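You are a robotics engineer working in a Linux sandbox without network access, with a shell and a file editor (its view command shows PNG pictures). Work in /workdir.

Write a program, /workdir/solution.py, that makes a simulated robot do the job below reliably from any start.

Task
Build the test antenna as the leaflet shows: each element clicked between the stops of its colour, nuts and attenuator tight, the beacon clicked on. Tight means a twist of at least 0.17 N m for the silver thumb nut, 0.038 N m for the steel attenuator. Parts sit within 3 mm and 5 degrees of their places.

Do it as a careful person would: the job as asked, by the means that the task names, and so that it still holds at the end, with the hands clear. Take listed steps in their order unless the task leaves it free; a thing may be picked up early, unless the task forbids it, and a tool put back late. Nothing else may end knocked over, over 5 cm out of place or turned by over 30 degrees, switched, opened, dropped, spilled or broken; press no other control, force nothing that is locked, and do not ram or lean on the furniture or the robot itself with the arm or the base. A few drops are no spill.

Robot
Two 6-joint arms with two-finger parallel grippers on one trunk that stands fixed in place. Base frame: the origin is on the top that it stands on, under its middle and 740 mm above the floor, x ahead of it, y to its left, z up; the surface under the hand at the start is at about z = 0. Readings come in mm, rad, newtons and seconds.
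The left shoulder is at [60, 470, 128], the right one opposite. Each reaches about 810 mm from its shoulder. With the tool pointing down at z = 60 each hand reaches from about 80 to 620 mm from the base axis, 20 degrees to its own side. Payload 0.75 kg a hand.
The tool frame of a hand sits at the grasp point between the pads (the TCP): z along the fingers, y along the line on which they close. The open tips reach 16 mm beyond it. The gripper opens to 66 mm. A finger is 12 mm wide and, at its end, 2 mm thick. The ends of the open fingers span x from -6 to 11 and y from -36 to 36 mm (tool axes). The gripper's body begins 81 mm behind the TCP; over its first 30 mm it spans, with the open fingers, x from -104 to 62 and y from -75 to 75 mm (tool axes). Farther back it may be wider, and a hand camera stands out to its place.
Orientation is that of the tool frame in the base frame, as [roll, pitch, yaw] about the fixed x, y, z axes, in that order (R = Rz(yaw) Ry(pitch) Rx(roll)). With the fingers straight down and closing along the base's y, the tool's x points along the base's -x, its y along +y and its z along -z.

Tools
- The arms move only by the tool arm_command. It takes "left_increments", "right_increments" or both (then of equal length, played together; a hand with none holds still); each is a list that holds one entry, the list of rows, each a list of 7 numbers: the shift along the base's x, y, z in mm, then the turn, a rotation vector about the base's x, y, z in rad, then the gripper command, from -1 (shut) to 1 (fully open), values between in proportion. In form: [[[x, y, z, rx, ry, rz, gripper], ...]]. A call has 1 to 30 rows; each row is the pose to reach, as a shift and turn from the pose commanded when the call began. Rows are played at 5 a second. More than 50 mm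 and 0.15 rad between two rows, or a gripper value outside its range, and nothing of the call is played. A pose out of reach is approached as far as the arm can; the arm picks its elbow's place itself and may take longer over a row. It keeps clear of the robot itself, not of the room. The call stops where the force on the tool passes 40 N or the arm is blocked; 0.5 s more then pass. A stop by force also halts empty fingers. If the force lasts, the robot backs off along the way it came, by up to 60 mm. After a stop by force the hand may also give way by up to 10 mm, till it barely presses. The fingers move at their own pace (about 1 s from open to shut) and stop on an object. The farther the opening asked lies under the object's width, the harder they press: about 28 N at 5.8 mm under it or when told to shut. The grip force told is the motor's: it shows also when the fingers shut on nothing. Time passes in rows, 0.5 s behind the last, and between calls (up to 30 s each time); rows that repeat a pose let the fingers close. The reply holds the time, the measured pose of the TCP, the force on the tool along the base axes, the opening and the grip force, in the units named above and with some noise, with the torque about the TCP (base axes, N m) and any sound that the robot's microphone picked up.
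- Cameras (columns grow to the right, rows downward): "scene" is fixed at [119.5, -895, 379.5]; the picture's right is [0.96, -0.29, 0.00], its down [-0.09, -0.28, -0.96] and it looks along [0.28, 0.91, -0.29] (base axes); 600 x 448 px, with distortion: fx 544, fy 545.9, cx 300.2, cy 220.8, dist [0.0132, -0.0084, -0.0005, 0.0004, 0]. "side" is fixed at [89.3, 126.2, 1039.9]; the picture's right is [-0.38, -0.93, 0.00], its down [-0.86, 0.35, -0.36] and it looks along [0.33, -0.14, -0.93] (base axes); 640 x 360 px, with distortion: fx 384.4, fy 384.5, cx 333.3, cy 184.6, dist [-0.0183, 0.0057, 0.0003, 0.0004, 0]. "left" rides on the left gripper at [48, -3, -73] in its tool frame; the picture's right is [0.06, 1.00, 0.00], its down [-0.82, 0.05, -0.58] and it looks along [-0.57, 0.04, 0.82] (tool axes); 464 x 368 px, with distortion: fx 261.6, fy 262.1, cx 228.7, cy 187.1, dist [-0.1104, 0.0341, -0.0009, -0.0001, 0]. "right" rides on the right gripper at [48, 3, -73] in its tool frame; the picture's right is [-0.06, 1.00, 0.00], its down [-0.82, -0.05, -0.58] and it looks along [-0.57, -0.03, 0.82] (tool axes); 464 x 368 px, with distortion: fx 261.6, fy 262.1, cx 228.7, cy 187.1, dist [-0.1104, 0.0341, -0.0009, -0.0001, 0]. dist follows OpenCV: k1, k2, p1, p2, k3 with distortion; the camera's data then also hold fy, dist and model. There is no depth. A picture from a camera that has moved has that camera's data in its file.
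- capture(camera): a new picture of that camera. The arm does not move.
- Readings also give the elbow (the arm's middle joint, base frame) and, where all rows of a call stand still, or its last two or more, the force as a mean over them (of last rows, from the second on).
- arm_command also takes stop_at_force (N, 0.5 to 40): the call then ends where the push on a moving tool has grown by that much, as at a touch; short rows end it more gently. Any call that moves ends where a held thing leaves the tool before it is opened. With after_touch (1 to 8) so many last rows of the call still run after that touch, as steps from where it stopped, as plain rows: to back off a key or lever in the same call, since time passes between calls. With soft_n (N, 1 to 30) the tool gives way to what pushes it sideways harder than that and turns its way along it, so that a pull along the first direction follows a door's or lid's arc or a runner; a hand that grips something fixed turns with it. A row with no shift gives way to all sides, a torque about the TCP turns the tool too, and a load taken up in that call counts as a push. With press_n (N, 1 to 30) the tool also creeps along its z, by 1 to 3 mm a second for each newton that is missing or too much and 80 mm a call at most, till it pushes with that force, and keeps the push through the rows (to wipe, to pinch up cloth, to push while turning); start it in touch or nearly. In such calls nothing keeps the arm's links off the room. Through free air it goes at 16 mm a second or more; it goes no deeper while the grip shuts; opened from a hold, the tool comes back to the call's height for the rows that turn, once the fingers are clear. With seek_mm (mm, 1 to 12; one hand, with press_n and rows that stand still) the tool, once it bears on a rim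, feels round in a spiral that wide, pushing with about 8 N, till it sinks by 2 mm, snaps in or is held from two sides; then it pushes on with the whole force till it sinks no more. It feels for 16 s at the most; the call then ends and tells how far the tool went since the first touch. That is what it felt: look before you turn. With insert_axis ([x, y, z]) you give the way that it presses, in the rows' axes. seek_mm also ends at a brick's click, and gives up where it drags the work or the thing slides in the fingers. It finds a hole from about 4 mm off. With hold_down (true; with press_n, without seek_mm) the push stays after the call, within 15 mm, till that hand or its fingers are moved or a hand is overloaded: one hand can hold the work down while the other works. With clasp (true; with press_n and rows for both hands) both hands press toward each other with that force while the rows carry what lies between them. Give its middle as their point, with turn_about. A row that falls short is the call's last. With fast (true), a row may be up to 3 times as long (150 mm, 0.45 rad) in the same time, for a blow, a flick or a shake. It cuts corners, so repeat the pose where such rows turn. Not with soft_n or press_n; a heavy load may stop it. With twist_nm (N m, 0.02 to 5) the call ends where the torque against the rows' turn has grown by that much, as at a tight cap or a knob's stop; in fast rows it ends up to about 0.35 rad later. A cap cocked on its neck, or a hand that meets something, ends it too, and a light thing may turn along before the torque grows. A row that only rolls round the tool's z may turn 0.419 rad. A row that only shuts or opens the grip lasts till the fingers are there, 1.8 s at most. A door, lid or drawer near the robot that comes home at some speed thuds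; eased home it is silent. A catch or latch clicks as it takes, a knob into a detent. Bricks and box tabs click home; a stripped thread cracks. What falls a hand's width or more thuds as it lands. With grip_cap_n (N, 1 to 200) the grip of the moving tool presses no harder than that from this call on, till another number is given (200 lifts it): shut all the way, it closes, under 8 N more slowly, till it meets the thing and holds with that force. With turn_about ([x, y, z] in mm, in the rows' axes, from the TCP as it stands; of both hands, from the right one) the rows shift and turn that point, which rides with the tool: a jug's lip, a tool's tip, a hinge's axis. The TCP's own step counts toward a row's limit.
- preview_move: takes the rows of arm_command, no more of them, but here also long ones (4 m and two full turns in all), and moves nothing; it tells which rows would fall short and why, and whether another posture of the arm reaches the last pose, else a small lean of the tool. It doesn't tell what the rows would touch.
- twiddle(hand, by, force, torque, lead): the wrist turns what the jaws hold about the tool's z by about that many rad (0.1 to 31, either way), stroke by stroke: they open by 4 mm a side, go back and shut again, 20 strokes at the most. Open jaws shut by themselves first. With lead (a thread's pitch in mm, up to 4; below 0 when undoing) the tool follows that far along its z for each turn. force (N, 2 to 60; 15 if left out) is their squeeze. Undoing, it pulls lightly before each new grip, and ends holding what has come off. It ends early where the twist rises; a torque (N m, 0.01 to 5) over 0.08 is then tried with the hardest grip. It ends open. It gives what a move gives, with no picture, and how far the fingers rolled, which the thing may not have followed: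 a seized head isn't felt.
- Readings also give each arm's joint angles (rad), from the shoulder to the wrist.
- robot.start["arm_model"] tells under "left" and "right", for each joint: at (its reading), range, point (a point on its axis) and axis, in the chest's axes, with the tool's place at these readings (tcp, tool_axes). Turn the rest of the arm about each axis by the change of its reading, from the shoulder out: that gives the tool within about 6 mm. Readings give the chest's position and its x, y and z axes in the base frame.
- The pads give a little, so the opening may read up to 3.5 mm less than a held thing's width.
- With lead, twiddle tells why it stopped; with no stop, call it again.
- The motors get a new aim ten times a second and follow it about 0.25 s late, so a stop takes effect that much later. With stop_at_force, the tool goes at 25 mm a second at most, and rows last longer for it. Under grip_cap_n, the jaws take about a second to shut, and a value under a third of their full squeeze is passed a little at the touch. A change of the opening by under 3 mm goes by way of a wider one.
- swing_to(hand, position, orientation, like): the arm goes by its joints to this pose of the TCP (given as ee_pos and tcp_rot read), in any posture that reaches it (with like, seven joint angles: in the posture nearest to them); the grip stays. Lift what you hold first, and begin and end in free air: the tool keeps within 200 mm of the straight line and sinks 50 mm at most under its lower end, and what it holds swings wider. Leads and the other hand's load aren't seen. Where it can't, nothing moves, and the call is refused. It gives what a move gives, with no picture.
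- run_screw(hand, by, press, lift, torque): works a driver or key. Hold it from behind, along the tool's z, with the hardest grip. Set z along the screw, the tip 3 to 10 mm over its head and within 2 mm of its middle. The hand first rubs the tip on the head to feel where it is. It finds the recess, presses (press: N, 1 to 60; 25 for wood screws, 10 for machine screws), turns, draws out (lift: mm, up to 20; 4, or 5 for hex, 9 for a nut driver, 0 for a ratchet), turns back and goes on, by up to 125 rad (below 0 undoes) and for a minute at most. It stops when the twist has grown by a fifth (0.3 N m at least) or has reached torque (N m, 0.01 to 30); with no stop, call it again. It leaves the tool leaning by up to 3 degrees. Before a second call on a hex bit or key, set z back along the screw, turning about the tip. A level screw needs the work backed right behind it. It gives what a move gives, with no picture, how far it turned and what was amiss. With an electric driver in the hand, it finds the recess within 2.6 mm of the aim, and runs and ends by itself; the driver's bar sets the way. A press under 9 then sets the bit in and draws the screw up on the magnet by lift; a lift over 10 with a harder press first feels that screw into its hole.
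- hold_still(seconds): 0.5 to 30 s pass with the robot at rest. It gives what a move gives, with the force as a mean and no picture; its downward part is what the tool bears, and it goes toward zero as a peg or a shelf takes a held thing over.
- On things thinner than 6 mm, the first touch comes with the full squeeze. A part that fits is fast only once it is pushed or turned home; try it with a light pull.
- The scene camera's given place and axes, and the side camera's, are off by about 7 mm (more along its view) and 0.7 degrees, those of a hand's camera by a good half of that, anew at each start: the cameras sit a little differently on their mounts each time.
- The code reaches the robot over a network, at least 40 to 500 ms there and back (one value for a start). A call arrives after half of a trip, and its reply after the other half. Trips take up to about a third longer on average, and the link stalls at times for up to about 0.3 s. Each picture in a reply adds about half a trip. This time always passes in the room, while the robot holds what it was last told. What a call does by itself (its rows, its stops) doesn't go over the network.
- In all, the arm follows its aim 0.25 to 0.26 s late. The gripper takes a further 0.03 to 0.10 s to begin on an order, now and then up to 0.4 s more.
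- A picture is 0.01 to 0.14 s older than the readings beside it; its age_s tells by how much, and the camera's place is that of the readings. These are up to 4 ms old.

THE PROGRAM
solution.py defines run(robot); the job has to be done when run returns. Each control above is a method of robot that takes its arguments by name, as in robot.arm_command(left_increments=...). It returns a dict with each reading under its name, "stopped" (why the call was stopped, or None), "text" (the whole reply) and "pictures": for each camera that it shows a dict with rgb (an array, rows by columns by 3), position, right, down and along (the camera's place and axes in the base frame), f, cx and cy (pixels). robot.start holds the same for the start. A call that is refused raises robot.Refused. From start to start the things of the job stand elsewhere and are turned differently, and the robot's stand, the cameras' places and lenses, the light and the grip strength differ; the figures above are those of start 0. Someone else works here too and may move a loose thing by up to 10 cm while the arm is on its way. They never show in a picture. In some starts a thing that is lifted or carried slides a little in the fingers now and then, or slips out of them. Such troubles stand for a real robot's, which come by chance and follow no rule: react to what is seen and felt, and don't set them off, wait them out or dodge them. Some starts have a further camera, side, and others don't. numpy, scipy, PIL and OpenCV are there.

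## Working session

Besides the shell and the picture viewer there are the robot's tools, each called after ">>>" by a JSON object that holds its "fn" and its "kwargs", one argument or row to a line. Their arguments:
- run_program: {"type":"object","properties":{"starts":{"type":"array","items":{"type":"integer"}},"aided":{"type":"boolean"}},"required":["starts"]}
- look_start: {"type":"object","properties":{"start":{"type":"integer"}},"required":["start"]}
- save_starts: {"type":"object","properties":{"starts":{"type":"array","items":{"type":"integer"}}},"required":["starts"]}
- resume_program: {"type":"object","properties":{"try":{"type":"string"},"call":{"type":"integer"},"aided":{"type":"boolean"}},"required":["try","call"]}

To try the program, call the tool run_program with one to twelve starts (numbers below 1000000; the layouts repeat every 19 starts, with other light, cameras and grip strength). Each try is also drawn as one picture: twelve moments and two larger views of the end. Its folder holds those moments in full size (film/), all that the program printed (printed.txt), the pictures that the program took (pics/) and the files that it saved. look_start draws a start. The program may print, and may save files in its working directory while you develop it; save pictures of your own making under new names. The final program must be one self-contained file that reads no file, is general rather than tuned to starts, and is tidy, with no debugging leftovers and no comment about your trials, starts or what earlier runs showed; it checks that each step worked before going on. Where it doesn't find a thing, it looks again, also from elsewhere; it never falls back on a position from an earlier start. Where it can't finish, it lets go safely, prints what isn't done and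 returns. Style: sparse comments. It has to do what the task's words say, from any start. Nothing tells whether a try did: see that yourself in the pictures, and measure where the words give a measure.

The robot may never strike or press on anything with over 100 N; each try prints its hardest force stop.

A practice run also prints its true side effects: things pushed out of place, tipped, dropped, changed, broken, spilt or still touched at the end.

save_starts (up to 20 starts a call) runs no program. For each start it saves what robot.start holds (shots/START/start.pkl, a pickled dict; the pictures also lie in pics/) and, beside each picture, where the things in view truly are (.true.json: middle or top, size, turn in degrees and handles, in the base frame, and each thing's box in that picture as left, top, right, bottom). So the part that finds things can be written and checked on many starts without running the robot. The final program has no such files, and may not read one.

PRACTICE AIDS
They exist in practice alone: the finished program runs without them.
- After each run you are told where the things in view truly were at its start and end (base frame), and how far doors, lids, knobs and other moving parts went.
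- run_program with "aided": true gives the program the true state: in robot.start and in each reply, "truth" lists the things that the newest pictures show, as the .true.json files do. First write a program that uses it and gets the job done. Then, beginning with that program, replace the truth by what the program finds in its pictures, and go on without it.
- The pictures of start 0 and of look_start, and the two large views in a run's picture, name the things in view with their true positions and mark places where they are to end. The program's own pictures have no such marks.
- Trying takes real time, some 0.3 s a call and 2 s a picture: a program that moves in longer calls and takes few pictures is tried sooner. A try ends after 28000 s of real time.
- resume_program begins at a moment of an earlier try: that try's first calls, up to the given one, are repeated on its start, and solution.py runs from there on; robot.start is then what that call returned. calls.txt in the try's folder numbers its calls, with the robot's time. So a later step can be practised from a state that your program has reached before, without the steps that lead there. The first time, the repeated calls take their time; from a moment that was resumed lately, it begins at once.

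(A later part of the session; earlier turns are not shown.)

```bash
cd /workdir && cat src/45_find.py src/50_scene.py
```

```text
# ---------------------------------------------------------------- finding parts

HERE = np.eye(4)
REGION = np.array([[20.0, -388.0], [735.0, 395.0]])
ROUND = ("post", "bush", "nut", "attenuator", "beacon")
DOUBTFUL, SURE = 0.35, 0.62
DISCS = ("bush", "nut")
PALE_OR_DARK = ("post", "bush", "nut", "black", "white")
TELLTALE = {"white": ("gold", "copper"), "post": ("black",), "bush": ("cream",), "nut": ("metal",),
            "attenuator": ("red", "gold"), "beacon": ("teal",), PAIR: ("red", "gold", "copper")}


def heights():
    plan = np.zeros((900, 800), "f4")
    for solid in sorted(BENCH.solids, key=lambda v: v[:, 2].max()):
        if solid[:, 2].max() < 30 and np.ptp(solid[:, 0]) > 6:
            corners = cv2.convexHull((solid[:, :2] + [0, 450]).round().astype(np.int32))
            cv2.fillConvexPoly(plan, corners, solid[:, 2].max())
    return plan


HEIGHTS = heights()


def floor(P):
    return sample(HEIGHTS, np.asarray(P)[..., :2] + np.float32([0, 450]))


def rested(shape, T):
    P = at(T, shape.probes)
    return shifted(T, np.max(floor(P) - P[:, 2]) * EZ)


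def grid(region, pitch, height):
    P = np.stack(np.meshgrid(*[np.arange(a, b + 1, pitch) for a, b in np.transpose(region)]), -1)
    return np.dstack([P, floor(P) + height])


def edges(rgb):
    gx, gy = [cv2.Sobel(rgb, -1, i, 1 - i, scale=0.25) for i in (1, 0)]
    xx, yy, xy = (gx * gx).sum(2), (gy * gy).sum(2), (gx * gy).sum(2)
    return np.sqrt((xx + yy) / (rgb.mean(2) + 0.15)), np.arctan2(2 * xy, xx - yy) / 2


def trace(view, material):
    """Where the picture has edges of a material that are not the bench's own."""
    if not view.traces:
        contrast, plain = edges(view.rgb)[0], view.free.copy()
        _, _, uv, normal, length = view.outline(BENCH, HERE)
        along = normal[:, ::-1] * [1, -1] * length[:, None] / 2
        cv2.polylines(plain, np.stack([uv - along, uv + along], 1).round().astype(np.int32), False, 0, 4)
        view.traces[None] = (plain * contrast ** 2 / (contrast ** 2 + 0.1 ** 2))[::2, ::2]
    if material not in view.traces:
        like = likeness(tones(view.rgb[::2, ::2]), MATERIALS.index(material))
        blur = min(3 * view.focal[0] / (view.T[2, 3] - 20), 10)
        view.traces[material] = cv2.GaussianBlur(cv2.dilate(like, None) * view.traces[None], (0, 0), blur)
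    return view.traces[material]


def attitudes(kind):
    if kind in ROUND:
        tilts = (20, 40, 60, 75, 90) + ((105, 120, 150, 180) if kind not in ("post", "bush") else ())
        return np.array([np.eye(3)] + [rz(yaw) @ ry(t) for t in tilts for yaw in range(0, 360, 15)])
    tilts = [(0, 0), (22, 0), (38, 0), (0, 90), (0, 65), (0, 110), (0, 25), (18, 90), (-18, 90), (140, 0), (180, 0)]
    return np.array([rz(yaw) @ rx(a) @ ry(b) for a, b in tilts for yaw in range(0, 360 if a % 180 + b else 180, 12)])


def guesses(views, kind, place, count):
    """The resting poses near a place whose outlines best follow the edges, roughly scored."""
    shape, R = SHAPES[kind], attitudes(kind).astype("f4")
    rng = np.random.default_rng(0)
    corners = (shape.hull[np.unique((shape.hull / 4).round(), axis=0, return_index=True)[1]] - shape.middle).astype("f4")
    corners = corners @ R.transpose(0, 2, 1)
    spots = grid(place[:2] + [[-12], [12]], 3, 0).reshape(-1, 3).astype("f4")
    middles = np.repeat(spots[None], len(R), 0)
    middles[..., 2] = (floor(corners[:, None] + spots[:, None]) - corners[:, None, :, 2]).max(2)
    chosen = rng.permutation(len(shape.points))[:500]
    skin = rng.permutation(len(shape.skin))[:40]
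    materials, which = np.unique(np.r_[shape.material[shape.owner[chosen]], shape.skin_material[skin]], return_inverse=True)
    flat = np.stack(np.meshgrid(*[np.arange(-64, 64)] * 2), -1)
    total = 0
    for view in views:
        sight = unit(view.T[:3, 3] - place)
        axes = onto(EZ, sight)[:, :2].astype("f4")
        uv = view.pixel(place + flat @ axes.T)
        blur = 0.45 * norm(uv[64, 65] - uv[64, 64])
        rgb, free = sample(cv2.GaussianBlur(view.rgb, (0, 0), blur), uv), sample(view.free, uv) > 0
        contrast, facing = edges(rgb)
        like = np.array([likeness(tones(rgb), m) for m in materials])
        bins = [contrast / (contrast + 0.1) * np.cos(facing - k * np.pi / 8) ** 6 for k in range(8)]
        maps = [[cv2.blur(cv2.dilate(np.float32(b * cv2.dilate(m, None)), None), (3, 3)) for b in bins] for m in like]
        maps, like = np.where(free, maps, 0.25).astype("f4").ravel(), np.where(free, like, 0.5).astype("f4").ravel()

        def index(P):
            return (P @ axes).round().astype(np.int32) @ np.int32([1, 128])

        f1, f2 = [sight @ R @ n[chosen].T > 0 for n in (shape.n1, shape.n2)]
        along = shape.along[chosen] @ R.transpose(0, 2, 1) @ axes
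        w = ((f1 != f2) + 0.3 * (f1 & f2 & shape.sharp[chosen])) * norm(along, axis=2)
        layer = 8 * which[:len(chosen)] + (np.arctan2(along[..., 0], -along[..., 1]) * 8 / np.pi).round().astype(int) % 8
        rim = index((shape.points[chosen] - shape.middle) @ R.transpose(0, 2, 1)) + 128 * 128 * layer
        keep = np.argsort(-w * rng.uniform(0.5, 1, len(chosen)), 1)[:, :80]
        rim, w = np.take_along_axis(rim, keep, 1), np.take_along_axis(w, keep, 1).astype("f4")
        inside = index((shape.skin[skin] - shape.middle) @ R.transpose(0, 2, 1)) + 128 * 128 * which[len(chosen):]
        origin = index(middles - place)[..., None] + 64 * 129
        score = np.einsum("rsk,rk->rs", maps[origin + rim[:, None]], w / w.sum(1, keepdims=True))
        total = total + score * np.sqrt(like[origin + inside[:, None]].mean(2))
    best, order = total.argmax(1), np.argsort(-total.max(1))
    upright = R[order, 2, 2] > 0.99
    return [(total[r, best[r]] / len(views), pose(middles[r, best[r]] - R[r] @ shape.middle, attitudes(kind)[r]))
            for r in [*order[upright][:2], *order[~upright][:count]]]


def complexion(views, shape, T):
    """How well each material shows where it should, but for metal walls, which mirror the bench."""
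    like, materials = [], []
    for view in views:
        eye = at(inv(T), view.T[:3, 3])
        ok = ((unit(eye - shape.skin) * shape.skin_normal).sum(1) > 0.35) & view.sees(at(T, shape.skin))
        ok &= (shape.skin_material != MATERIALS.index("metal")) | (shape.skin_normal @ T[2, :3] > 0.5)
        ok[ok] = ~shape.hides(eye, shape.skin[ok])
        materials += shape.skin_material[ok].tolist()
        like += likeness(tones(sample(view.rgb, view.pixel(at(T, shape.skin[ok])))), shape.skin_material[ok]).tolist()
    if not like:
        return 0
    count = np.bincount(materials)
    return np.exp(np.average(np.log((np.bincount(materials, like) + 1) / (count + 2)), weights=count ** 0.5))


def bore_tint(views, shape, T):
    """How yellow a disc's bore is: it tells a cream bush from a silver nut even where their tops are overexposed."""
    tints = [0]
    for view in nearest_views(views, shape, T):
        z = 2 * shape.middle[2] * (at(inv(T), view.T[:3, 3])[2] > 0)
        P = at(T, lathe((1.2, z), (2, z), n=10))
        tints += list(tones(sample(view.rgb, view.pixel(P[view.sees(P)]))) @ [0, 0.5, -1])
    return np.mean(tints)


def nearest_views(views, shape, T, most=4):
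    P = at(T, shape.middle) + box(9, 9, (8,)) if shape.radius < 100 else at(T, shape.skin[::20]) + 10 * EZ
    worth = [view.sees(P).mean() ** 2 / norm(view.T[:3, 3] - P.mean(0)) for view in views]
    return [views[i] for i in np.argsort(worth)[::-1][:most] if worth[i] > max(0.5 * max(worth), 1e-4)]


def refine(views, kind, T):
    """Fits a rough pose, standing upright if that explains the pictures as well. Gives the score and the pose."""
    shape = SHAPES[kind]
    degrees = np.array([5, 3, 2] if kind == "boom" else [10, 10, 0.01 if kind in ROUND else 10])
    reaches = (12, 7, 4, 3) if kind == "boom" else (6, 3, 3)
    T, _, score = fit(views, shape, T, spread(4, degrees, pose(shape.middle)), reaches)
    score -= 0.02 * np.clip(abs((rested(shape, T) - T)[2, 3]) - 2, 0, 6)
    score -= 0.1 * (kind in DISCS and abs(T[2, 2]) < 0.6)
    if angle(T[:3, 2], EZ) < 20 and kind != "boom":
        upright = turned(T, onto(T[:3, 2], EZ), at(T, shape.middle))
        level = min(np.unique(floor(at(upright, shape.probes)).round()), key=lambda z: abs(z - upright[2, 3]))
        upright[2, 3] = level if abs(level - upright[2, 3]) < 3 else upright[2, 3]
        upright, _, other = fit(views, shape, upright, spread(np.array([2, 2, 0.2]), degrees * [0.02, 0.02, 1]), (3, 3))
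        if other + 0.07 > score:
            T, score = upright, other + 0.07
    return score * np.sqrt(complexion(views, shape, T)), T


class Search:
    """Looks for parts in a region, first where all pictures agree on edges of the right colour."""

    def __init__(self, views, region, taken):
        self.views, self.maps, self.taken = views, {}, list(taken)
        self.points = grid(region, 4, 16)
        self.points[..., 2] = cv2.GaussianBlur(self.points[..., 2], (0, 0), 3)
        P = self.points.reshape(-1, 3)
        self.weights = [(view.sees(P) * (300 / norm(view.T[:3, 3] - P, axis=1)) ** 3 * unit(view.T[:3, 3] - P)[:, 2])
                        .reshape(self.points.shape[:2]) for view in views]

    def map(self, material):
        if material not in self.maps:
            total = sum(w * np.sqrt(sample(trace(view, material), view.pixel(self.points) / 2))
                        for view, w in zip(self.views, self.weights))
            self.maps[material] = np.float32(total / (sum(self.weights) + 0.1))
        return self.maps[material]

    def booms(self):
        found, cells = [], np.stack(np.meshgrid(*map(np.arange, self.points.shape[1::-1])), -1)
        for yaw in range(0, 360, 3):
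            votes = sum(np.minimum(sample(self.map(colour), cells + x / 4 * rz(yaw)[:2, 0]), 0.55)
                        for colour, (x, _) in list(ELEMENTS.items())[3:])
            found.append((votes.max(), yaw, *self.points.reshape(-1, 3)[votes.argmax()]))
        _, yaw, *place = max(found)
        for slide, z, slope in itertools.product((-6, 0, 6), (6, 15), (-2, 0, 2)):
            T = pose((*place[:2], z), rz(yaw) @ ry(slope)) @ pose(slide * EX)
            views = nearest_views(self.views, SHAPES["boom"], T, 5)
            if views:
                yield "boom", *refine(views, "boom", T)

    def seeds(self, kind, thorough):
        votes = sum(self.map(material) for material in TELLTALE.get(kind, (kind,)))
        votes = cv2.GaussianBlur(votes, (0, 0), 1.5)
        lines = np.maximum(*[cv2.morphologyEx(votes, cv2.MORPH_OPEN, np.ones(n)) for n in ((1, 25), (25, 1))])
        votes -= (0.2 if thorough else 0.6) * lines
        for shape, T in self.taken:
            votes *= shape.distance(at(inv(T), self.points)) > 5
        if not thorough:
            votes *= votes >= cv2.dilate(votes, np.ones((7, 7)))
        for _ in range(((3, 14), (20, 260))[thorough][kind in PALE_OR_DARK]):
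            if votes.max() > 0.1:
                place = self.points.reshape(-1, 3)[votes.argmax()]
                votes *= abs(self.points - place)[..., :2].max(2) > 13
                yield place

    def candidates(self, kind, places):
        shape, rough = SHAPES[kind], []
        for place in places:
            views = nearest_views(self.views, shape, pose(place - shape.middle))
            if views:
                poses = guesses(views[:3], kind, place, 5)
                rough.append((max(score for score, _ in poses), poses, views))
        for best, poses, views in sorted(rough, key=lambda r: -r[0])[:2 + int(len(rough) ** 0.5)]:
            yield from ((kind, *refine(views, kind, T)) for score, T in poses if score >= 0.6 * best)

    def find(self, kinds):
        """The best reading of the pictures, as a list of (kind, score, pose), with no two things in one place."""
        def sort(kind):
            return DISCS if kind in DISCS else kind

        def choose(options, least):
            for kind, score, T in sorted(options, key=lambda option: -option[1]):
                if sort(kind) in wanted and score > least and all(apart(SHAPES[kind], T, *s) > -3 for s in self.taken):
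                    wanted.remove(sort(kind))
                    found.append((kind, score, T))
                    self.taken.append((SHAPES[kind], T))

        found, wanted = [], [sort(kind) for kind in kinds]
        choose(self.booms() if "boom" in kinds else [], DOUBTFUL)
        for thorough, least in ((False, SURE), (True, DOUBTFUL)):
            choose([option for kind in sorted(set(kinds) - {"boom"}) if sort(kind) in wanted
                    for option in self.candidates(kind, self.seeds(kind, thorough))], least)
        discs = sorted((bore_tint(self.views, SHAPES[kind], T), i) for i, (kind, _, T) in enumerate(found) if kind in DISCS)
        nuts = np.clip(sum(tint < 0.05 for tint, _ in discs), len(discs) - kinds.count("bush"), kinds.count("nut"))
        for rank, (_, i) in enumerate(discs):
            kind, (guess, _, T) = "nut" if rank < nuts else "bush", found[i]
            if kind != guess:
                found[i] = max(self.candidates(kind, [at(T, SHAPES[guess].middle)]), key=lambda option: option[1])
        return found


# ---------------------------------------------------------------- the scene: room to move, places to look from


def gaps(pieces, solids):
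    return np.array([apart(*piece, *solid) - 3 * (piece[0] is PALM) for piece in pieces for solid in solids])


def room(pieces, solids):
    return gaps(pieces, solids).min()


def pointing(x, y, z, yaw, pitch):
    return pose((x, y, z), rz(yaw) @ ry(-pitch) @ DOWN)


class Scene:
    def __init__(self, robot):
        self.arms = [Arm(robot, "left"), Arm(robot, "right")]
        self.parts = leaflet()
        self.rng = np.random.default_rng(0)

    def solids(self, arm, *without):
        found = [(BENCH, HERE), (FURNITURE, HERE), (MAST, arm.foot)]
        for each in self.arms:
            found += [(STAND, each.foot @ pose(each.shoulder * [1, 1, 0]))]
            found += hand(each.tool(), each.gap) if each is not arm and each.parked else []
        return found + [(p.shape, p.T) for p in self.parts if p.T is not None and p not in (arm.held, *without)] + [
            (TABLE, HERE)]

    def load(self, arm, T, opening):
        return hand(T, opening) + ([(arm.held.shape, T @ arm.hold)] if arm.held else [])

    # ---- travel

    def detours(self, arm, goal):
        def raised(T, z, x=np.inf):
            return pose((min(T[0, 3], x), T[1, 3], max(T[2, 3], z)), T[:3, :3])

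        start = arm.tool()
        yield []
        for z in (90, 125, 160, 195, 240):
            yield [raised(start, z), raised(goal, z)]
        for z in (125, 170, 220):
            yield [raised(start, z), raised(start, z, 440), raised(goal, z, 440), raised(goal, z)]
        for _ in range(40):
            a, b = [T @ pose(-self.rng.uniform(0, 60) * EZ) for T in (start, goal)]
            p = at(arm.foot, self.rng.uniform([230, 0, 130], [420, 250, 250]) * [1, arm.side, 1])
            yield [a, raised(a, p[2]), pose(p, a[:3, :3]), pose(p, b[:3, :3]), raised(b, p[2]), b]

    def fly(self, arm, goal, opening=None):
        """Takes the hand to a pose through free air."""
        for other in self.arms:
            if other is not arm and not other.parked:
                self.park(other)
        solids, width = self.solids(arm), arm.gap if arm.held else max(arm.gap, opening or 0)

        def room_at(T):
            return room(self.load(arm, T, width), solids)

        ends = [(T[:3, 3], room_at(T) - 1) for T in (arm.tool(), goal)]
        least, best = min(3, *(free for _, free in ends)), (15, None)
        for detour in self.detours(arm, goal):
            stops = [arm.q] + [arm.nearest(T) for T in detour + [goal]]
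            legs = [(a, b) for a, b in zip(stops, stops[1:]) if abs(a - b).max() > 0.002]
            short = 0
            for T in (arm.tool(q) for leg in legs for q in arm.between(*leg, 18)):
                free = room_at(T)
                wanted = min(18, *(end + 0.15 * norm(T[:3, 3] - p) for p, end in ends))
                short = max(short, wanted - free if free > least else np.inf)
                if short > best[0] - 1:
                    break
            else:
                best = (short, legs)
            if best[0] < 2:
                break
        if best[1] is None:
            raise Trouble("no free way for the hand")
        arm.parked, path = False, []
        for a, b in best[1]:
            rows = arm.between(a, b, 30 if arm.held else 42)
            path += rows[:-1] + [b + (a - b) * 0.2 / len(rows), b]
        arm.play(path, opening)

    def rise(self, arm):
        """Lifts the hand, and what it holds, clear of what is round it."""
        start, solids, path = arm.tool(), self.solids(arm), []
        way = EZ if arm.held else -start[:3, 2]
        for mm in range(5, 120, 5):
            T = shifted(start, mm * way)
            if norm(at(arm.tool(arm.nearest(T)), PADS) - at(T, PADS)) > 2:
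                break
            path.append(arm.nearest(T))
            if mm > 25 and room(self.load(arm, T, arm.gap), solids) > 6:
                break
        arm.play(path, touching=True)

    def rest_pose(self, arm):
        return arm.foot @ pointing(360, 390 * arm.side, 225, -20 * arm.side, 0)

    def park(self, arm):
        self.fly(arm, self.rest_pose(arm), None if arm.held else OPEN)
        arm.parked = True

    # ---- looking

    def look(self, arm, subject=None):
        view = arm.look()
        view.arm, view.screens = arm, self.screens(arm, subject)
        return view

    def screens(self, arm, subject=None):
        return self.solids(arm, subject, *self.loose())[:-1]

    def loose(self):
        return [part for part in self.parts if part.T is not None and not part.started()]

    def calibrate(self):
        views = []
        for arm in self.arms:
            arm.play(arm.between(arm.q, arm.q - 0.3 * np.eye(6)[0]), touching=True)
        for arm, other in (self.arms, self.arms[::-1]):
            other.play(other.between(other.q, other.joints(self.rest_pose(other))))
            other.parked, arm.parked, own = True, False, []
            for x, y, z, yaw, pitch in ((330, 300, 230, 0, -20), (310, 110, 230, 0, -10), (330, 60, 170, 60, 0),
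                                        (380, 130, 170, -60, 10), (170, 90, 230, 0, -20)):
                arm.play(arm.between(arm.q, arm.joints(pointing(x, arm.side * y, z, arm.side * yaw, pitch))))
                own.append(self.look(arm))
            for view in own:
                view.screens = []
            arm.locate(own)
            arm.lens = own[0]
            views += own
        for view in views:
            view.screens = self.screens(view.arm)
        return views

    def outlooks(self, arm, points, distance):
        """Poses at random from which the camera has one of the points clear of the fingers."""
        solids = self.solids(arm)
        for lean in np.linspace(18, 60, 900):
            yaw, pitch, roll, ahead, aside, far = self.rng.uniform(-1, 1, 6) * [180, lean, lean, 6, lean / 3, 0.15]
            R, ray = rz(yaw) @ ry(pitch) @ rx(roll) @ DOWN, (ry(ahead - 18) @ rx(aside))[:, 2]
            T = pose(self.rng.choice(points) - R @ (arm.mount[:3, 3] + distance * (1 + far) * ray), R)
            if T[2, 3] > 85 and arm.reaches(T) and room(hand(T, OPEN), solids) > 18:
                view = copy.copy(arm.lens)
                view.tool, view.T, view.q = T, T @ arm.mount, arm.joints(T)
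                view.screens = self.screens(arm)
                yield view

    def scan(self, points, distance, known=(), times=2, most=16):
        """Takes pictures until each point has been seen from about that distance and from so many sides."""
        def sight(view):
            rays = view.T[:3, 3] - points
            worth = np.clip(5 - 3 * norm(rays, axis=1) / distance, 0, 1) * np.clip(5 * unit(rays)[:, 2] - 2.4, 0, 1)
            return view, unit(rays), worth * view.sees(points)

        def take(_, rays, worth):
            nonlocal lack
            lack = np.maximum(lack - worth, 0)
            for _, others, value in options:
                value *= 1 - worth * np.clip(1.5 - norm(others - rays, axis=1) / 0.25, 0, 1)

        def merit(option):
            view, _, worth = option
            effort = abs(view.q - view.arm.q).max() + 3 * view.arm.parked
            return np.minimum(worth, lack) @ (1 + lack) * (1 - 0.04 * effort)

        options = [sight(view) for arm in self.arms
                   for view in itertools.islice(self.outlooks(arm, points, distance), 50 + len(points) // 5)]
        lack, chosen, views = np.full(len(points), float(times)), [], []
        for view in known:
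            take(*sight(view))
        while options and len(chosen) < most:
            option = options.pop(int(np.argmax([merit(o) for o in options])))
            if np.minimum(option[2], lack).sum() < min(6, 0.3 * len(points)):
                break
            take(*option)
            chosen.append(option[0])
        while chosen:
            view = min(chosen, key=lambda v: (v.arm.parked, abs(v.q - v.arm.q).max()))
            chosen.remove(view)
            with reporting():
                self.fly(view.arm, view.tool, OPEN)
                views.append(self.look(view.arm))
        return views

    def spots(self, region, pitch=30):
        P = grid(region, pitch, 8).reshape(-1, 3)
        fixed = self.solids(self.arms[0], *self.parts)
        return P[np.all([shape.distance(at(inv(T), P)) > 3 for shape, T in fixed], axis=0)]
```

```bash
cd /workdir && cat src/60_plan.py src/70_skills.py; cat ex/dbg.py
```

```text
# ---------------------------------------------------------------- planning grasps

STANDOFF, LIFT, STEEPEST = 36.0, 20.0, 56 * DEG
WOUND = 2.8
ASKEW = [rz(yaw) @ rx(roll) for yaw in (-22, 0, 22) for roll in (-12, 0, 12) if yaw or roll]
Stance = namedtuple("Stance", "cost arm grasp tool opening")
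Route = namedtuple("Route", "cost pick place mounts")
NO_STANCE, NO_ROUTE = Stance(np.inf, *[None] * 4), Route(np.inf, None, None, False)


def cheapest(options, default):
    return min(options, key=lambda option: option.cost, default=default)


def backed(T, mm):
    return T @ pose(-mm * EZ)


def alike(A, B):
    return norm((A - B)[:3, 3]) < 15 and norm(rotvec(A @ inv(B))) < 20 * DEG


def hover(part, T):
    """From a tool pose that seats a part: where the camera sees both the part and its place."""
    return shifted(T, (part.lead + 14) * EZ - 20 * (part.kind != "boom") * unit(T[:3, 0] * [1, 1, 0]))


def stance(arm, part, grasp, T, solids, mounting=False):
    """The best way for an arm to have a part at T in this grasp."""
    def strain(way):
        q = np.array([arm.joints(X) for X in way])
        margin = np.minimum(q - arm.lowest, HIGHEST - q).min(0)
        if margin.min() < 0.01:
            return np.inf
        crosswise = 4 * abs(way[0][0, 1]) * (mounting and part.bearer is not None)
        cramped = 3 * np.exp(-margin / 0.07).sum() + 5 * np.exp(-arm.leeway(q[0]) / 5)
        failed = sum(pick.arm is arm and alike(pick.tool, way[0]) for pick in part.failed_picks)
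        return cramped + 3 * (1 + way[0][2, 2]) + crosswise + 3 * failed

    tools = [X for X in (twin @ grasp.tool for twin in part.twins(T)) if -X[2, 2] > np.cos(STEEPEST)]
    ways = [[X, shifted(X, (part.lead + 4) * EZ), hover(part, X)] if mounting else
            [X, backed(X, 15), backed(X, STANDOFF), shifted(X, LIFT * EZ)] for X in tools if arm.reaches(X)]
    best = NO_STANCE
    for cost, way in sorted(((strain(way), way) for way in ways), key=lambda option: option[0]):
        for spare, risk in ((18, 0), (12, 0.4), (7, 1.5)):
            crowding = 0
            for X, weight in zip([shifted(way[0], 5 * EZ)] + way, [5, 0.5, 5, 5, 5]):
                if cost + risk + crowding > best.cost - 0.7 or cost + crowding == np.inf:
                    break
                free = gaps(hand(X, grasp.width + spare), solids)
                crowding = max(crowding, weight * np.exp(-free / 3).sum() if free.min() > 1.2 else np.inf)
            else:
                best = cheapest([best, Stance(cost + risk + crowding, arm, grasp, way[0], grasp.width + spare)], None)
    return best


class Planner:
    def __init__(self, scene):
        self.scene = scene

    def antenna(self, part):
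        """What will stand on the base by the time that a part is due."""
        earlier = self.scene.parts[:self.scene.parts.index(part)]
        return [(other.shape, other.goal()) for other in earlier if not other.mounted]

    def picks(self, part, more=()):
        """Ways to take a part up. Where none is roomy, the fingers may also come askew and swivel it as they shut."""
        solids, least = {arm: self.scene.solids(arm, part) + list(more) for arm in self.scene.arms}, np.inf
        if min(room([(part.shape, shifted(part.T, LIFT * EZ))], others) for others in solids.values()) < 0:
            return
        for grasp, arm in itertools.product(part.grasps, solids):
            pick = stance(arm, part, grasp, part.T, solids[arm])
            least = min(least, pick.cost + grasp.risk)
            if pick.arm:
                yield pick._replace(cost=pick.cost + grasp.risk)
        for grasp, arm, R in itertools.product(part.grasps * bool(least > 9), solids, ASKEW):
            askew = grasp._replace(tool=grasp.tool @ turned(HERE, R, TIP), width=grasp.width + 2)
            pick = stance(arm, part, askew, part.T, solids[arm] + [(part.shape, part.T)])
            if pick.arm:
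                yield pick._replace(cost=pick.cost + grasp.risk, grasp=grasp)

    def mount(self, arm, part, grasp):
        if not grasp.mounts:
            return NO_STANCE
        place = stance(arm, part, grasp, part.goal(), self.scene.solids(arm, part) + self.antenna(part), True)
        return place._replace(cost=place.cost + (grasp.pitch / 22) ** 2)

    def mounts(self, part):
        return [cheapest((self.mount(arm, part, grasp) for grasp in part.grasps), None) for arm in self.scene.arms]

    def free_places(self, part, attitude):
        scene = self.scene
        solids = scene.solids(scene.arms[0], part)[1:-1] + self.antenna(part)
        for x, y, yaw in scene.rng.uniform([120, -290, 0], [480, 290, 360], (1500, 3)):
            R = rz(yaw) @ attitude
            T = rested(part.shape, pose([x, y, 0] - R @ part.shape.middle, R))
            ground = floor(at(T, part.shape.hull)[:, None] + box(8, 8, (0,)))
            if np.ptp(ground) < 1 and apart(part.shape, shifted(T, 9 * EZ), BENCH, HERE) > 8:
                if room([(part.shape, T)], solids) > 16:
                    yield T

    def relay(self, part, picks):
        """A place to set the part down: upright and ready for the arm that can mount it, or else nearer to that."""
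        scene, best = self.scene, NO_ROUTE
        now = {arm: scene.solids(arm, part) for arm in scene.arms}
        mounts = self.mounts(part)
        for attitude in [ry(0), ry(90)] + [ry(180)] * bool(part.T[2, 2] < -0.3) + [part.T[:3, :3]]:
            turns = [Stance(8, arm, grasp, None, None) for arm in scene.arms for grasp in part.grasps
                     if grasp.pitch == (45 if attitude[2, 2] > -0.3 else 135)]
            twins = part.twins(pose(R=attitude))
            apt = [pick for pick in sorted(picks, key=lambda option: option.cost)
                   if any(-(twin @ pick.grasp.tool)[2, 2] > np.cos(STEEPEST) for twin in twins)]
            for T in itertools.islice(self.free_places(part, attitude), (40 if part.kind in ROUND else 150) * bool(apt)):
                onward = min([25] + [s.cost + stance(s.arm, part, s.grasp, T, now[s.arm] + self.antenna(part)).cost
                                     for s in (mounts if T[2, 2] > 0.7 else turns) if s.arm])
                onward += 3 + norm((T - part.T)[:2, 3]) / 400
                for pick in apt[:8]:
                    if pick.cost + onward < best.cost:
                        place = stance(pick.arm, part, pick.grasp, T, now[pick.arm])
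                        best = cheapest([best, Route(pick.cost + place.cost + onward, pick, place, False)], None)
            if best.pick:
                break
        return best

    def route(self, part, picks):
        best, tried = NO_ROUTE, []
        for pick in picks:
            place = self.mount(pick.arm, part, pick.grasp)
            best = cheapest([best, Route(pick.cost + place.cost, pick, place, True)], None)
            if best.cost < min(6, (pick.grasp.pitch / 18) ** 2):
                return best
            tried.append(pick)
        return cheapest([best, self.relay(part, tried)], None)


# ---------------------------------------------------------------- handling parts

# Per screwed part: the turn (rad) that runs it home, the fingertips' height and grip for that, and the final twist.
Thread = namedtuple("Thread", "pitch turn height grip twist")
THREADS = {"nut": Thread(1.0, 38.5, 4.5, 5, 0.22), "attenuator": Thread(0.5, 24.1, 16.5, 1, 0.085)}
FULL_GRIP, STEADY_ELBOW = 200, 1.15


def rooted(T, mm, deg, about):
    """A pose's covariance in its own axes, given along the bench's axes and about a point."""
    return spread(np.array(mm), np.array(deg), inv(T) @ pose(about))


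class Worker:
    def __init__(self, scene):
        self.scene = scene

    def sight(self, arm, part, mm):
        """Checks with the hand's camera that a loose part is where it was, and corrects its pose."""
        view, tilted = self.scene.look(arm, part), part.T[2, 2] < 0.999
        deg = (0.3 + tilted, 0.3 + tilted, 0.1 + mm * (tilted or part.kind not in ROUND))
        cov = rooted(part.T, (mm, mm, 0.3 + part.started()), deg, part.middle())
        T, _, score = fit([view], part.shape, part.T, cov, (3 * mm + 3, 5, 3))
        score *= np.sqrt(complexion([view], part.shape, T))
        note("sight", view, part.shape, T, part.T, score)
        if score < 0.45 / (1 + part.overlooked) or norm(at(T, part.shape.middle) - part.middle()) > 3 * mm:
            part.lose()
            raise Trouble(f"the {part.name} is no longer where it was")
        part.T = T

    def inspect_hold(self, arm):
        """Measures how the part sits in the fingers, where it may have slid."""
        view, shape = self.scene.look(arm), arm.held.shape
        T0, pads = view.tool @ arm.hold, inv(arm.hold) @ pose(TIP - 5 * EZ)
        T, _, score = fit([view], shape, T0, spread(np.array([1.5, 0.6, 0.7]), np.array([1, 2, 0.6]), pads), (8, 4, 3))
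        for slide, swing in itertools.product((0, 3, 6), (0, -10, 10)):
            start = shifted(turned(T0, rot(view.tool[:3, 1] * swing * DEG), at(T0, pads[:3, 3])), -slide * EZ)
            slid, _, other = fit([view], shape, T0, spread(np.array([2, 0.6, 4]), np.array([1, 8, 0.6]), pads), (9, 4, 3), start)
            if other - 0.1 > score:
                T, score = slid, other - 0.1
        note("hold", view, shape, T, T0, score)
        if score < 0.35:
            raise Trouble(f"the {arm.held.name} doesn't sit right in the fingers")
        arm.hold = inv(view.tool) @ T
        view.screens.append((shape, T))
        return view

    def seize(self, part, stand, tool):
        arm, grasp = stand.arm, stand.grasp
        arm.line(backed(tool, 2), pace=6)
        arm.settle(backed(tool, 0.7), mm=(0.8, 0.8, 1.3), deg=(1.5, 1.5, 1.5))
        if norm(at(arm.tool(), TIP) - at(tool, TIP)) > 4.5:
            part.lose()
            raise Trouble(f"something is in the way of the fingers at the {part.name}")
        self.shut(arm, part, grasp, FULL_GRIP)
        note("grip", arm, tool)
        miss = at(inv(arm.tool()) @ tool, TIP) - TIP
        arm.held, arm.grasp, arm.hold = part, grasp, shifted(inv(grasp.tool), miss * [0.7, 0, 1])

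    def shut(self, arm, part, grasp, force):
        arm.grip(0, grip_cap_n=force)
        if not -4.5 < arm.gap - grasp.width < 1.5:
            part.lose()
            raise Trouble(f"the fingers didn't shut on the {part.name} as they should")

    def take(self, part, pick):
        arm, relative = pick.arm, inv(part.T) @ pick.tool
        self.scene.fly(arm, backed(pick.tool, STANDOFF), pick.opening)
        self.sight(arm, part, 3)
        arm.line(backed(part.T @ relative, 16))
        self.sight(arm, part, 1.5)
        self.seize(part, pick, part.T @ relative)
        arm.line(shifted(part.T @ relative, LIFT * EZ), pace=7)

    def release(self, arm, opening):
        arm.held.T = arm.tool() @ arm.hold
        arm.held = None
        arm.grip(opening)

    def set_down(self, place):
        arm = place.arm
        part, goal = arm.held, place.tool @ inv(place.grasp.tool)
        self.scene.fly(arm, shifted(place.tool, LIFT * EZ))
        self.inspect_hold(arm)
        tool = goal @ inv(arm.hold)
        arm.line(shifted(tool, 5 * EZ), pace=7)
        arm.line(shifted(tool, -0.5 * EZ), pace=3, touching=True)
        note("down", arm, tool)
        self.release(arm, place.opening)
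        arm.line(backed(tool, STANDOFF), pace=10)
        part.T = goal
        self.sight(arm, part, 3)

    def aim(self, arm, goal):
        """The tool pose that seats the held part, from one picture of the part and of its place."""
        part, view = arm.held, self.inspect_hold(arm)
        if part.bearer:
            shape, T0, cov = part.bearer.shape, part.bearer.T, ((1, 1, 0.4), 0.1)
        elif part.kind == "boom":
            shape, T0, cov = BENCH, HERE, (1, 0.3)
        else:
            shape, T0, cov = STUD, pose((*part.seat[:2, 3], STUD_TOP)), ((0.8, 0.8, 0.3), 0.01)
        view.screens = [solid for solid in view.screens if solid[0] not in (shape, BENCH)]
        T, _, score = fit([view], shape, T0, rooted(T0, *cov, goal[:3, 3] + part.lead * EZ), (6, 3, 3))
        note("aim", view, shape, T, T0, score)
        if score < 0.35 and part.bearer:
            part.bearer.lose()
            raise Trouble(f"the {part.bearer.name} is not in its place")
        return (T @ inv(T0) if score > 0.35 else HERE) @ goal @ inv(arm.hold)

    def lower(self, arm, seat, height, pace=3.0):
        """Lowers the tool to a height over its seat. Gives how far above that it stays."""
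        arm.line(shifted(seat, height * EZ), pace=pace, touching=True)
        note("lower %.0f" % height, arm, seat)
        return (arm.tool() - seat)[2, 3] - height

    def stir(self, arm, seat, height, radius):
        """Feels for the way in, round a small circle, pressing lightly."""
        swing = radius / STUD_Y * (arm.held.kind == "boom")
        circle = [turned(shifted(seat, [radius * np.cos(a), radius * np.sin(a), height]),
                         rot(swing * np.sin(2.5 * a) * EZ), seat[:3, 3]) for a in np.arange(10) * np.pi / 4]
        arm.play([arm.joints(T) for T in circle + [shifted(seat, height * EZ)]], touching=True)
        note("stir %.0f" % height, arm, seat)
        return (arm.tool() - seat)[2, 3] - height

    def slide_on(self, arm, seat, above):
        first = min(arm.held.lead - 7, above - 2)
        for height in np.linspace(first, -0.5, int(first / 18) + 2):
            short = self.lower(arm, seat, height, 3 if height == first else 6)
            if short > 3 and all(self.stir(arm, seat, height + max(short - 4, 0), r) > 3 for r in (1.5, 2.5)):
                return False
        return (arm.tool() - seat)[2, 3] < 3

    def click_on(self, arm, seat, above):
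        self.lower(arm, seat, min(above, 2))
        for press in (4, 7, 10, 14, 18):
            arm.bear(press)
            note("bear %d" % press, arm, seat)
            short = (arm.tool() - seat)[2, 3]
            if "snap" not in arm.heard and arm.held.kind != "beacon" and press > 4 and short > 2.5:
                short = self.stir(arm, seat, 0, 1.5)
            if "snap" in arm.heard or short > 6:
                break
        return "snap" in arm.heard or arm.held.was_home and short < 3

    def start_on(self, arm, seat, above):
        thread = THREADS[arm.held.kind]
        arm.held.slack, rest = thread.turn, thread.pitch * thread.turn / (2 * np.pi)
        self.lower(arm, seat, min(rest + 1.5, above), 2)
        for press in (4, 5, 7):
            sank, low = arm.bear(press), (arm.tool() - seat)[2, 3] < rest + min(1.7 + 0.3 * arm.held.balks, 2.8)
            if low and sank < 0.3:
                break
        note("bear %d" % press, arm, seat)
        return low

    def regrip(self, place, part, roll, pad, lean=0):
        """Takes a light hold of a part on its thread, with the hand rolled so and the part that far in on the pads.

        The arm is steadier with its elbow bent, and the hand may lean by so many degrees for that."""
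        arm, thread = place.arm, THREADS[part.kind]
        height = part.goal()[2, 3] + thread.pitch * max(part.slack, 0) / (2 * np.pi) + thread.height + TIP[2]
        q = arm.nearest(pose((*part.T[:2, 3], height), DOWN), STEADY_ELBOW, lean)
        unrolled = arm.tool(q + ROLL * (arm.q - q))
        if angle(unrolled[:3, 2], arm.tool()[:3, 2]) > 4:
            arm.line(unrolled, pace=0.6, opening=place.grasp.width + 20)
        if arm.tool()[2, 3] < height - 8:
            arm.line(shifted(unrolled, -2 * EZ), pace=5)
        arm.roll(roll, opening=place.grasp.width + 10)
        tool = arm.tool(q + ROLL * (roll - q[5])) @ pose(-pad * EX)
        arm.settle(tool, PADS, mm=(0.6, 0.35, 2) if part.bearer else (0.6, 0.6, 1.2), deg=(1, 1, 5), tries=10)
        note("centred", arm, tool)
        self.shut(arm, part, place.grasp, thread.grip)

    def turn(self, arm, part, by, pace, press, **options):
        start = arm.q[5]
        stop = "pop" not in arm.heard and arm.roll(start - arm.side * by, pace, press, touching=True, **options)
        part.slack -= abs(arm.q[5] - start)
        part.wound += abs(arm.q[5] - start)
        note("turn %.1f %s" % (part.slack, bool(stop)), arm, pose((*part.T[:2, 3], part.goal()[2, 3] + 16), DOWN))
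        if "pop" in arm.heard:
            raise Trouble("an element came loose")
        return stop

    def run_down(self, place, part, roll):
        """One light stroke. Tells whether resistance stopped it."""
        arm = place.arm
        pace, press, lean = (0.13, 1.5, 10) if part.bearer else (0.41, 0, 0)
        self.regrip(place, part, roll, 0, lean)
        stop = self.turn(arm, part, min(WOUND + arm.side * roll, part.slack - 1), pace, press, twist_nm=0.11)
        arm.grip(place.grasp.width + 10)
        return bool(stop) and SLIPPED not in stop

    def tighten(self, place, part, roll):
        """One hard stroke in small steps, until two readings in a row, or a very high one, show the twist."""
        arm, twist, proof = place.arm, THREADS[part.kind].twist, 0
        self.regrip(place, part, roll + 0.2 * arm.side, 1.2)
        arm.bear(4, grip_cap_n=FULL_GRIP)
        while proof < 2 * twist and (proof or arm.side * (roll - arm.q[5]) < 1):
            if self.turn(arm, part, 0.15, 0.055, 4):
                raise Trouble(f"the fingers lost the {part.name}")
            proof = proof + arm.twist if arm.twist > twist else 0
        arm.grip(place.grasp.width + 10)
        return proof > 0

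    def screw_home(self, place, part):
        """The dipole's clip lets go along the boom, so on what it bears the fingers shut only across the boom."""
        arm, side = place.arm, place.arm.side
        across = arm.joints(pose(part.T[:3, 3], DOWN))[5] % np.pi - np.pi / 2
        wound = across + side * np.pi * (abs(across + side * np.pi) < WOUND) if part.bearer else side * WOUND
        for _ in range(30):
            if (part.slack < 1.5 or self.run_down(place, part, wound)) and self.tighten(place, part, across):
                return arm.roll(arm.joints(place.tool)[5], opening=place.opening)
        part.lose()
        raise Trouble(f"the {part.name} doesn't get tight")

    def draw_back(self, place, part):
        arm, clear = place.arm, place.arm.tool()
        clear[2, 3] = place.tool[2, 3] + part.lead + 4
        arm.play(arm.straight(arm.tool(), clear, 10) + arm.straight(clear, hover(part, place.tool), 10))

    def fasten(self, place, seat):
        """Slides, clicks or screws the held part home and draws back; if it doesn't go, with the part."""
        arm, part, arm.heard = place.arm, place.arm.held, ""
        how = self.start_on if part.kind in SCREWS else self.click_on if part.bearer else self.slide_on
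        if not how(arm, seat, (arm.tool() - seat)[2, 3]):
            part.balks += 1
            return self.draw_back(place, part)
        self.release(arm, place.opening)
        return self.conclude(place, part)

    def conclude(self, place, part):
        if part.kind in SCREWS:
            self.screw_home(place, part)
        part.T, part.mounted, part.was_home = part.goal(), True, True
        self.draw_back(place, part)
        self.confirm([self.scene.look(place.arm, part)], part)

    def mount(self, place):
        arm = place.arm
        part, goal = arm.held, place.tool @ inv(place.grasp.tool)
        self.scene.fly(arm, hover(part, place.tool))
        for _ in range(4):
            seat = self.aim(arm, goal)
            arm.line(shifted(seat, (part.lead + 5) * EZ), pace=7)
            arm.settle(shifted(seat, (part.lead + 3.5) * EZ), arm.hold[:3, 3], (0.5, 0.5, 2),
                       (0.3, 1, 0.15) if part.kind == "boom" else (1, 1, 1))
            note("over", arm, seat)
            self.fasten(place, seat)
            if part.mounted:
                return
        raise Trouble(f"the {part.name} doesn't go on")

    def finish(self, part, place):
        """Takes hold of a part that already sits on its place, and fastens it."""
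        arm = place.arm
        self.scene.fly(arm, hover(part, place.tool), place.opening)
        self.sight(arm, part, 1.5)
        tool = shifted(place.tool, (part.T - part.goal())[:3, 3])
        drop = (place.tool - tool)[2, 3] * EZ
        arm.line(shifted(tool, drop + (part.lead + 5) * EZ), pace=10)
        if part.kind in SCREWS:
            arm.line(tool, pace=6)
            arm.heard = ""
            return self.conclude(place, part)
        self.seize(part, place, tool)
        self.fasten(place, shifted(arm.tool(), drop))
        return part.mounted or self.mount(place)

    def confirm(self, views, part):
        goal = part.goal()
        T, _, score = fit(views, part.shape, goal, rooted(goal, (1, 1, 1), (1, 1, 1), goal[:3, 3]), (9, 5, 3))
        note("confirm", views[0], part.shape, T, goal, score)
        if score < 0.4:
            part.lose()
            raise Trouble(f"the {part.name} is not in its place")


# ---- development harness
import pickle, time, traceback, os, sys
np.set_printoptions(precision=1, suppress=True, linewidth=200)
T00=time.time(); LIMIT=4500
class Rec:
    def __init__(s, robot): s.robot=robot; s.start=robot.start; s.Refused=robot.Refused; s.n=0; s.t=0; s.log=[]
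    def __getstate__(s): return {'n':s.n,'t':s.t}
    def __setstate__(s,d): s.__dict__.update(d)
    def __getattr__(s,name):
        if name.startswith('__') or name=='robot': raise AttributeError(name)
        def call(**kw):
            if time.time()-T00>LIMIT: raise RuntimeError('out of time')
            r=getattr(s.robot,name)(**kw); s.n+=1; s.t=r.get('time_s',s.t)
            s.log.append((name,kw,{k:v for k,v in r.items() if k!='pictures'}))
            if r.get('heard') and 'snap'!=str(r['heard']): print('   HEARD',s.n,r['heard'])
            if r.get('stopped') and 'torque' not in r['stopped']: print('   STOP',s.n,r['stopped'])
            return r
        return call
def _draw(v,items,sc=1.5):
    im=cv2.resize(v.raw[...,::-1].copy(),None,fx=sc,fy=sc,interpolation=cv2.INTER_CUBIC)
    for sh,T in items:
        i,rim,uv,n,ln=v.outline(sh,T)
        for u,r in zip(uv,rim): cv2.circle(im,tuple((((u+.5)*sc-.5)*8).round().astype(int)),6,(255,0,255) if r else (255,255,0),-1,cv2.LINE_AA,3)
    return im
Arm.force=property(lambda s:np.array(s.reply[s.name+'_contact_force']))
def _f(v): return ','.join('%.1f'%x for x in v)
def checkpoint():
    S=JOB.scene
    if any(A.held for A in S.arms) or len(S.parts)<18: return
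    pickle.dump(dict(n=REC.n,arms=[{k:v for k,v in A.__dict__.items() if k not in ('robot','lens','reply','held','grasp')} for A in S.arms],
        lens=[{k:v for k,v in A.lens.__dict__.items() if k in ('focal','middle','dist','free','gap')} for A in S.arms],parts=[(p.T,p.last_seen,p.mounted) for p in S.parts]),open('ck%d.pkl'%REC.n,'wb'))
def note(tag,*a):
    if not a: print(REC.n,tag)
    elif isinstance(a[0],View):
        v,sh,T,T0,sc=a; d=at(T,sh.middle)-at(T0,sh.middle); r=rotvec(T@inv(T0))/DEG
        if tag=='hold': d=d@v.tool[:3,:3]; r=r@v.tool[:3,:3]
        print(' ',REC.n,tag,'%.2f'%sc,_f(d),'r',_f(r))
        cv2.imwrite('d%04d_%s.jpg'%(REC.n,tag),_draw(v,[(sh,T)]))
    elif isinstance(a[0],Arm):
        A,T=a; print(' ',REC.n,tag[:28],_f(at(A.tool(),15*EZ)-at(T,15*EZ)),'F',','.join('%.0f'%x for x in A.reply[A.name+'_contact_force']),'M%.2f'%(np.array(A.reply[A.name+'_moment'])@A.tool()[:3,2]),'q%.2f'%A.q[5],'g',A.gap,A.heard)
    elif isinstance(a[0],Route):
        r=a[0]; checkpoint(); print(REC.n,'t%.0f'%REC.t,tag,r.pick.arm.name,'p%d'%r.pick.grasp.pitch,'c%.1f/%.1f'%(r.pick.cost,r.place.cost),'o%.0f'%(r.pick.opening-r.pick.grasp.width),at(r.pick.tool,TIP).round(),at(r.place.tool,TIP).round())
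    else: print(' ',REC.n,tag,a[0][:3,3].round(),'T%.0f'%angle(a[0][:3,2],EZ))
    sys.stdout.flush()
def restore(f):
    d=pickle.load(open(f,'rb')); J=Job.__new__(Job); S=J.scene=Scene.__new__(Scene); S.parts=J.parts=leaflet(); S.rng=np.random.default_rng(0); S.arms=[]
    for a,l in zip(d['arms'],d['lens']):
        A=Arm.__new__(Arm); A.__dict__.update(a); A.robot=REC; A.held=A.grasp=None; A.lens=View.__new__(View); A.lens.__dict__.update(l); A.lens.arm=A; S.arms.append(A)
    for p,s in zip(S.parts,d['parts']): p.T,p.last_seen,p.mounted=s
    for A in S.arms: A.pops=[]; A.clicks=0
    S.arms[0].clicks=sum(p.mounted and p.bearer is not None and p.kind not in SCREWS for p in S.parts); J.suspects=[]; J.attenuator=S.parts[-2]
    for p in S.parts: p.was_home=p.mounted
    J.planner,J.worker=Planner(S),Worker(S); REC.n=d['n']; J.begin=lambda:None
    return J
_run,_Job=run,Job
def run(robot):
    global REC,Job,T00
    T00=time.time(); REC=Rec(robot); t=time.process_time(); t0=time.time()
    def Job(r):
        global JOB,Job
        Job=_Job; JOB=restore(RESUME) if RESUME else Job(r); return JOB
    try: _run(REC)
    except Exception: print(traceback.format_exc())
    pickle.dump(REC.log,open('log.pkl','wb')); print('END real %.0f calls'%(time.time()-t0),REC.n,'t%.0f'%REC.t,'cpu %.0f'%(time.process_time()-t))
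```

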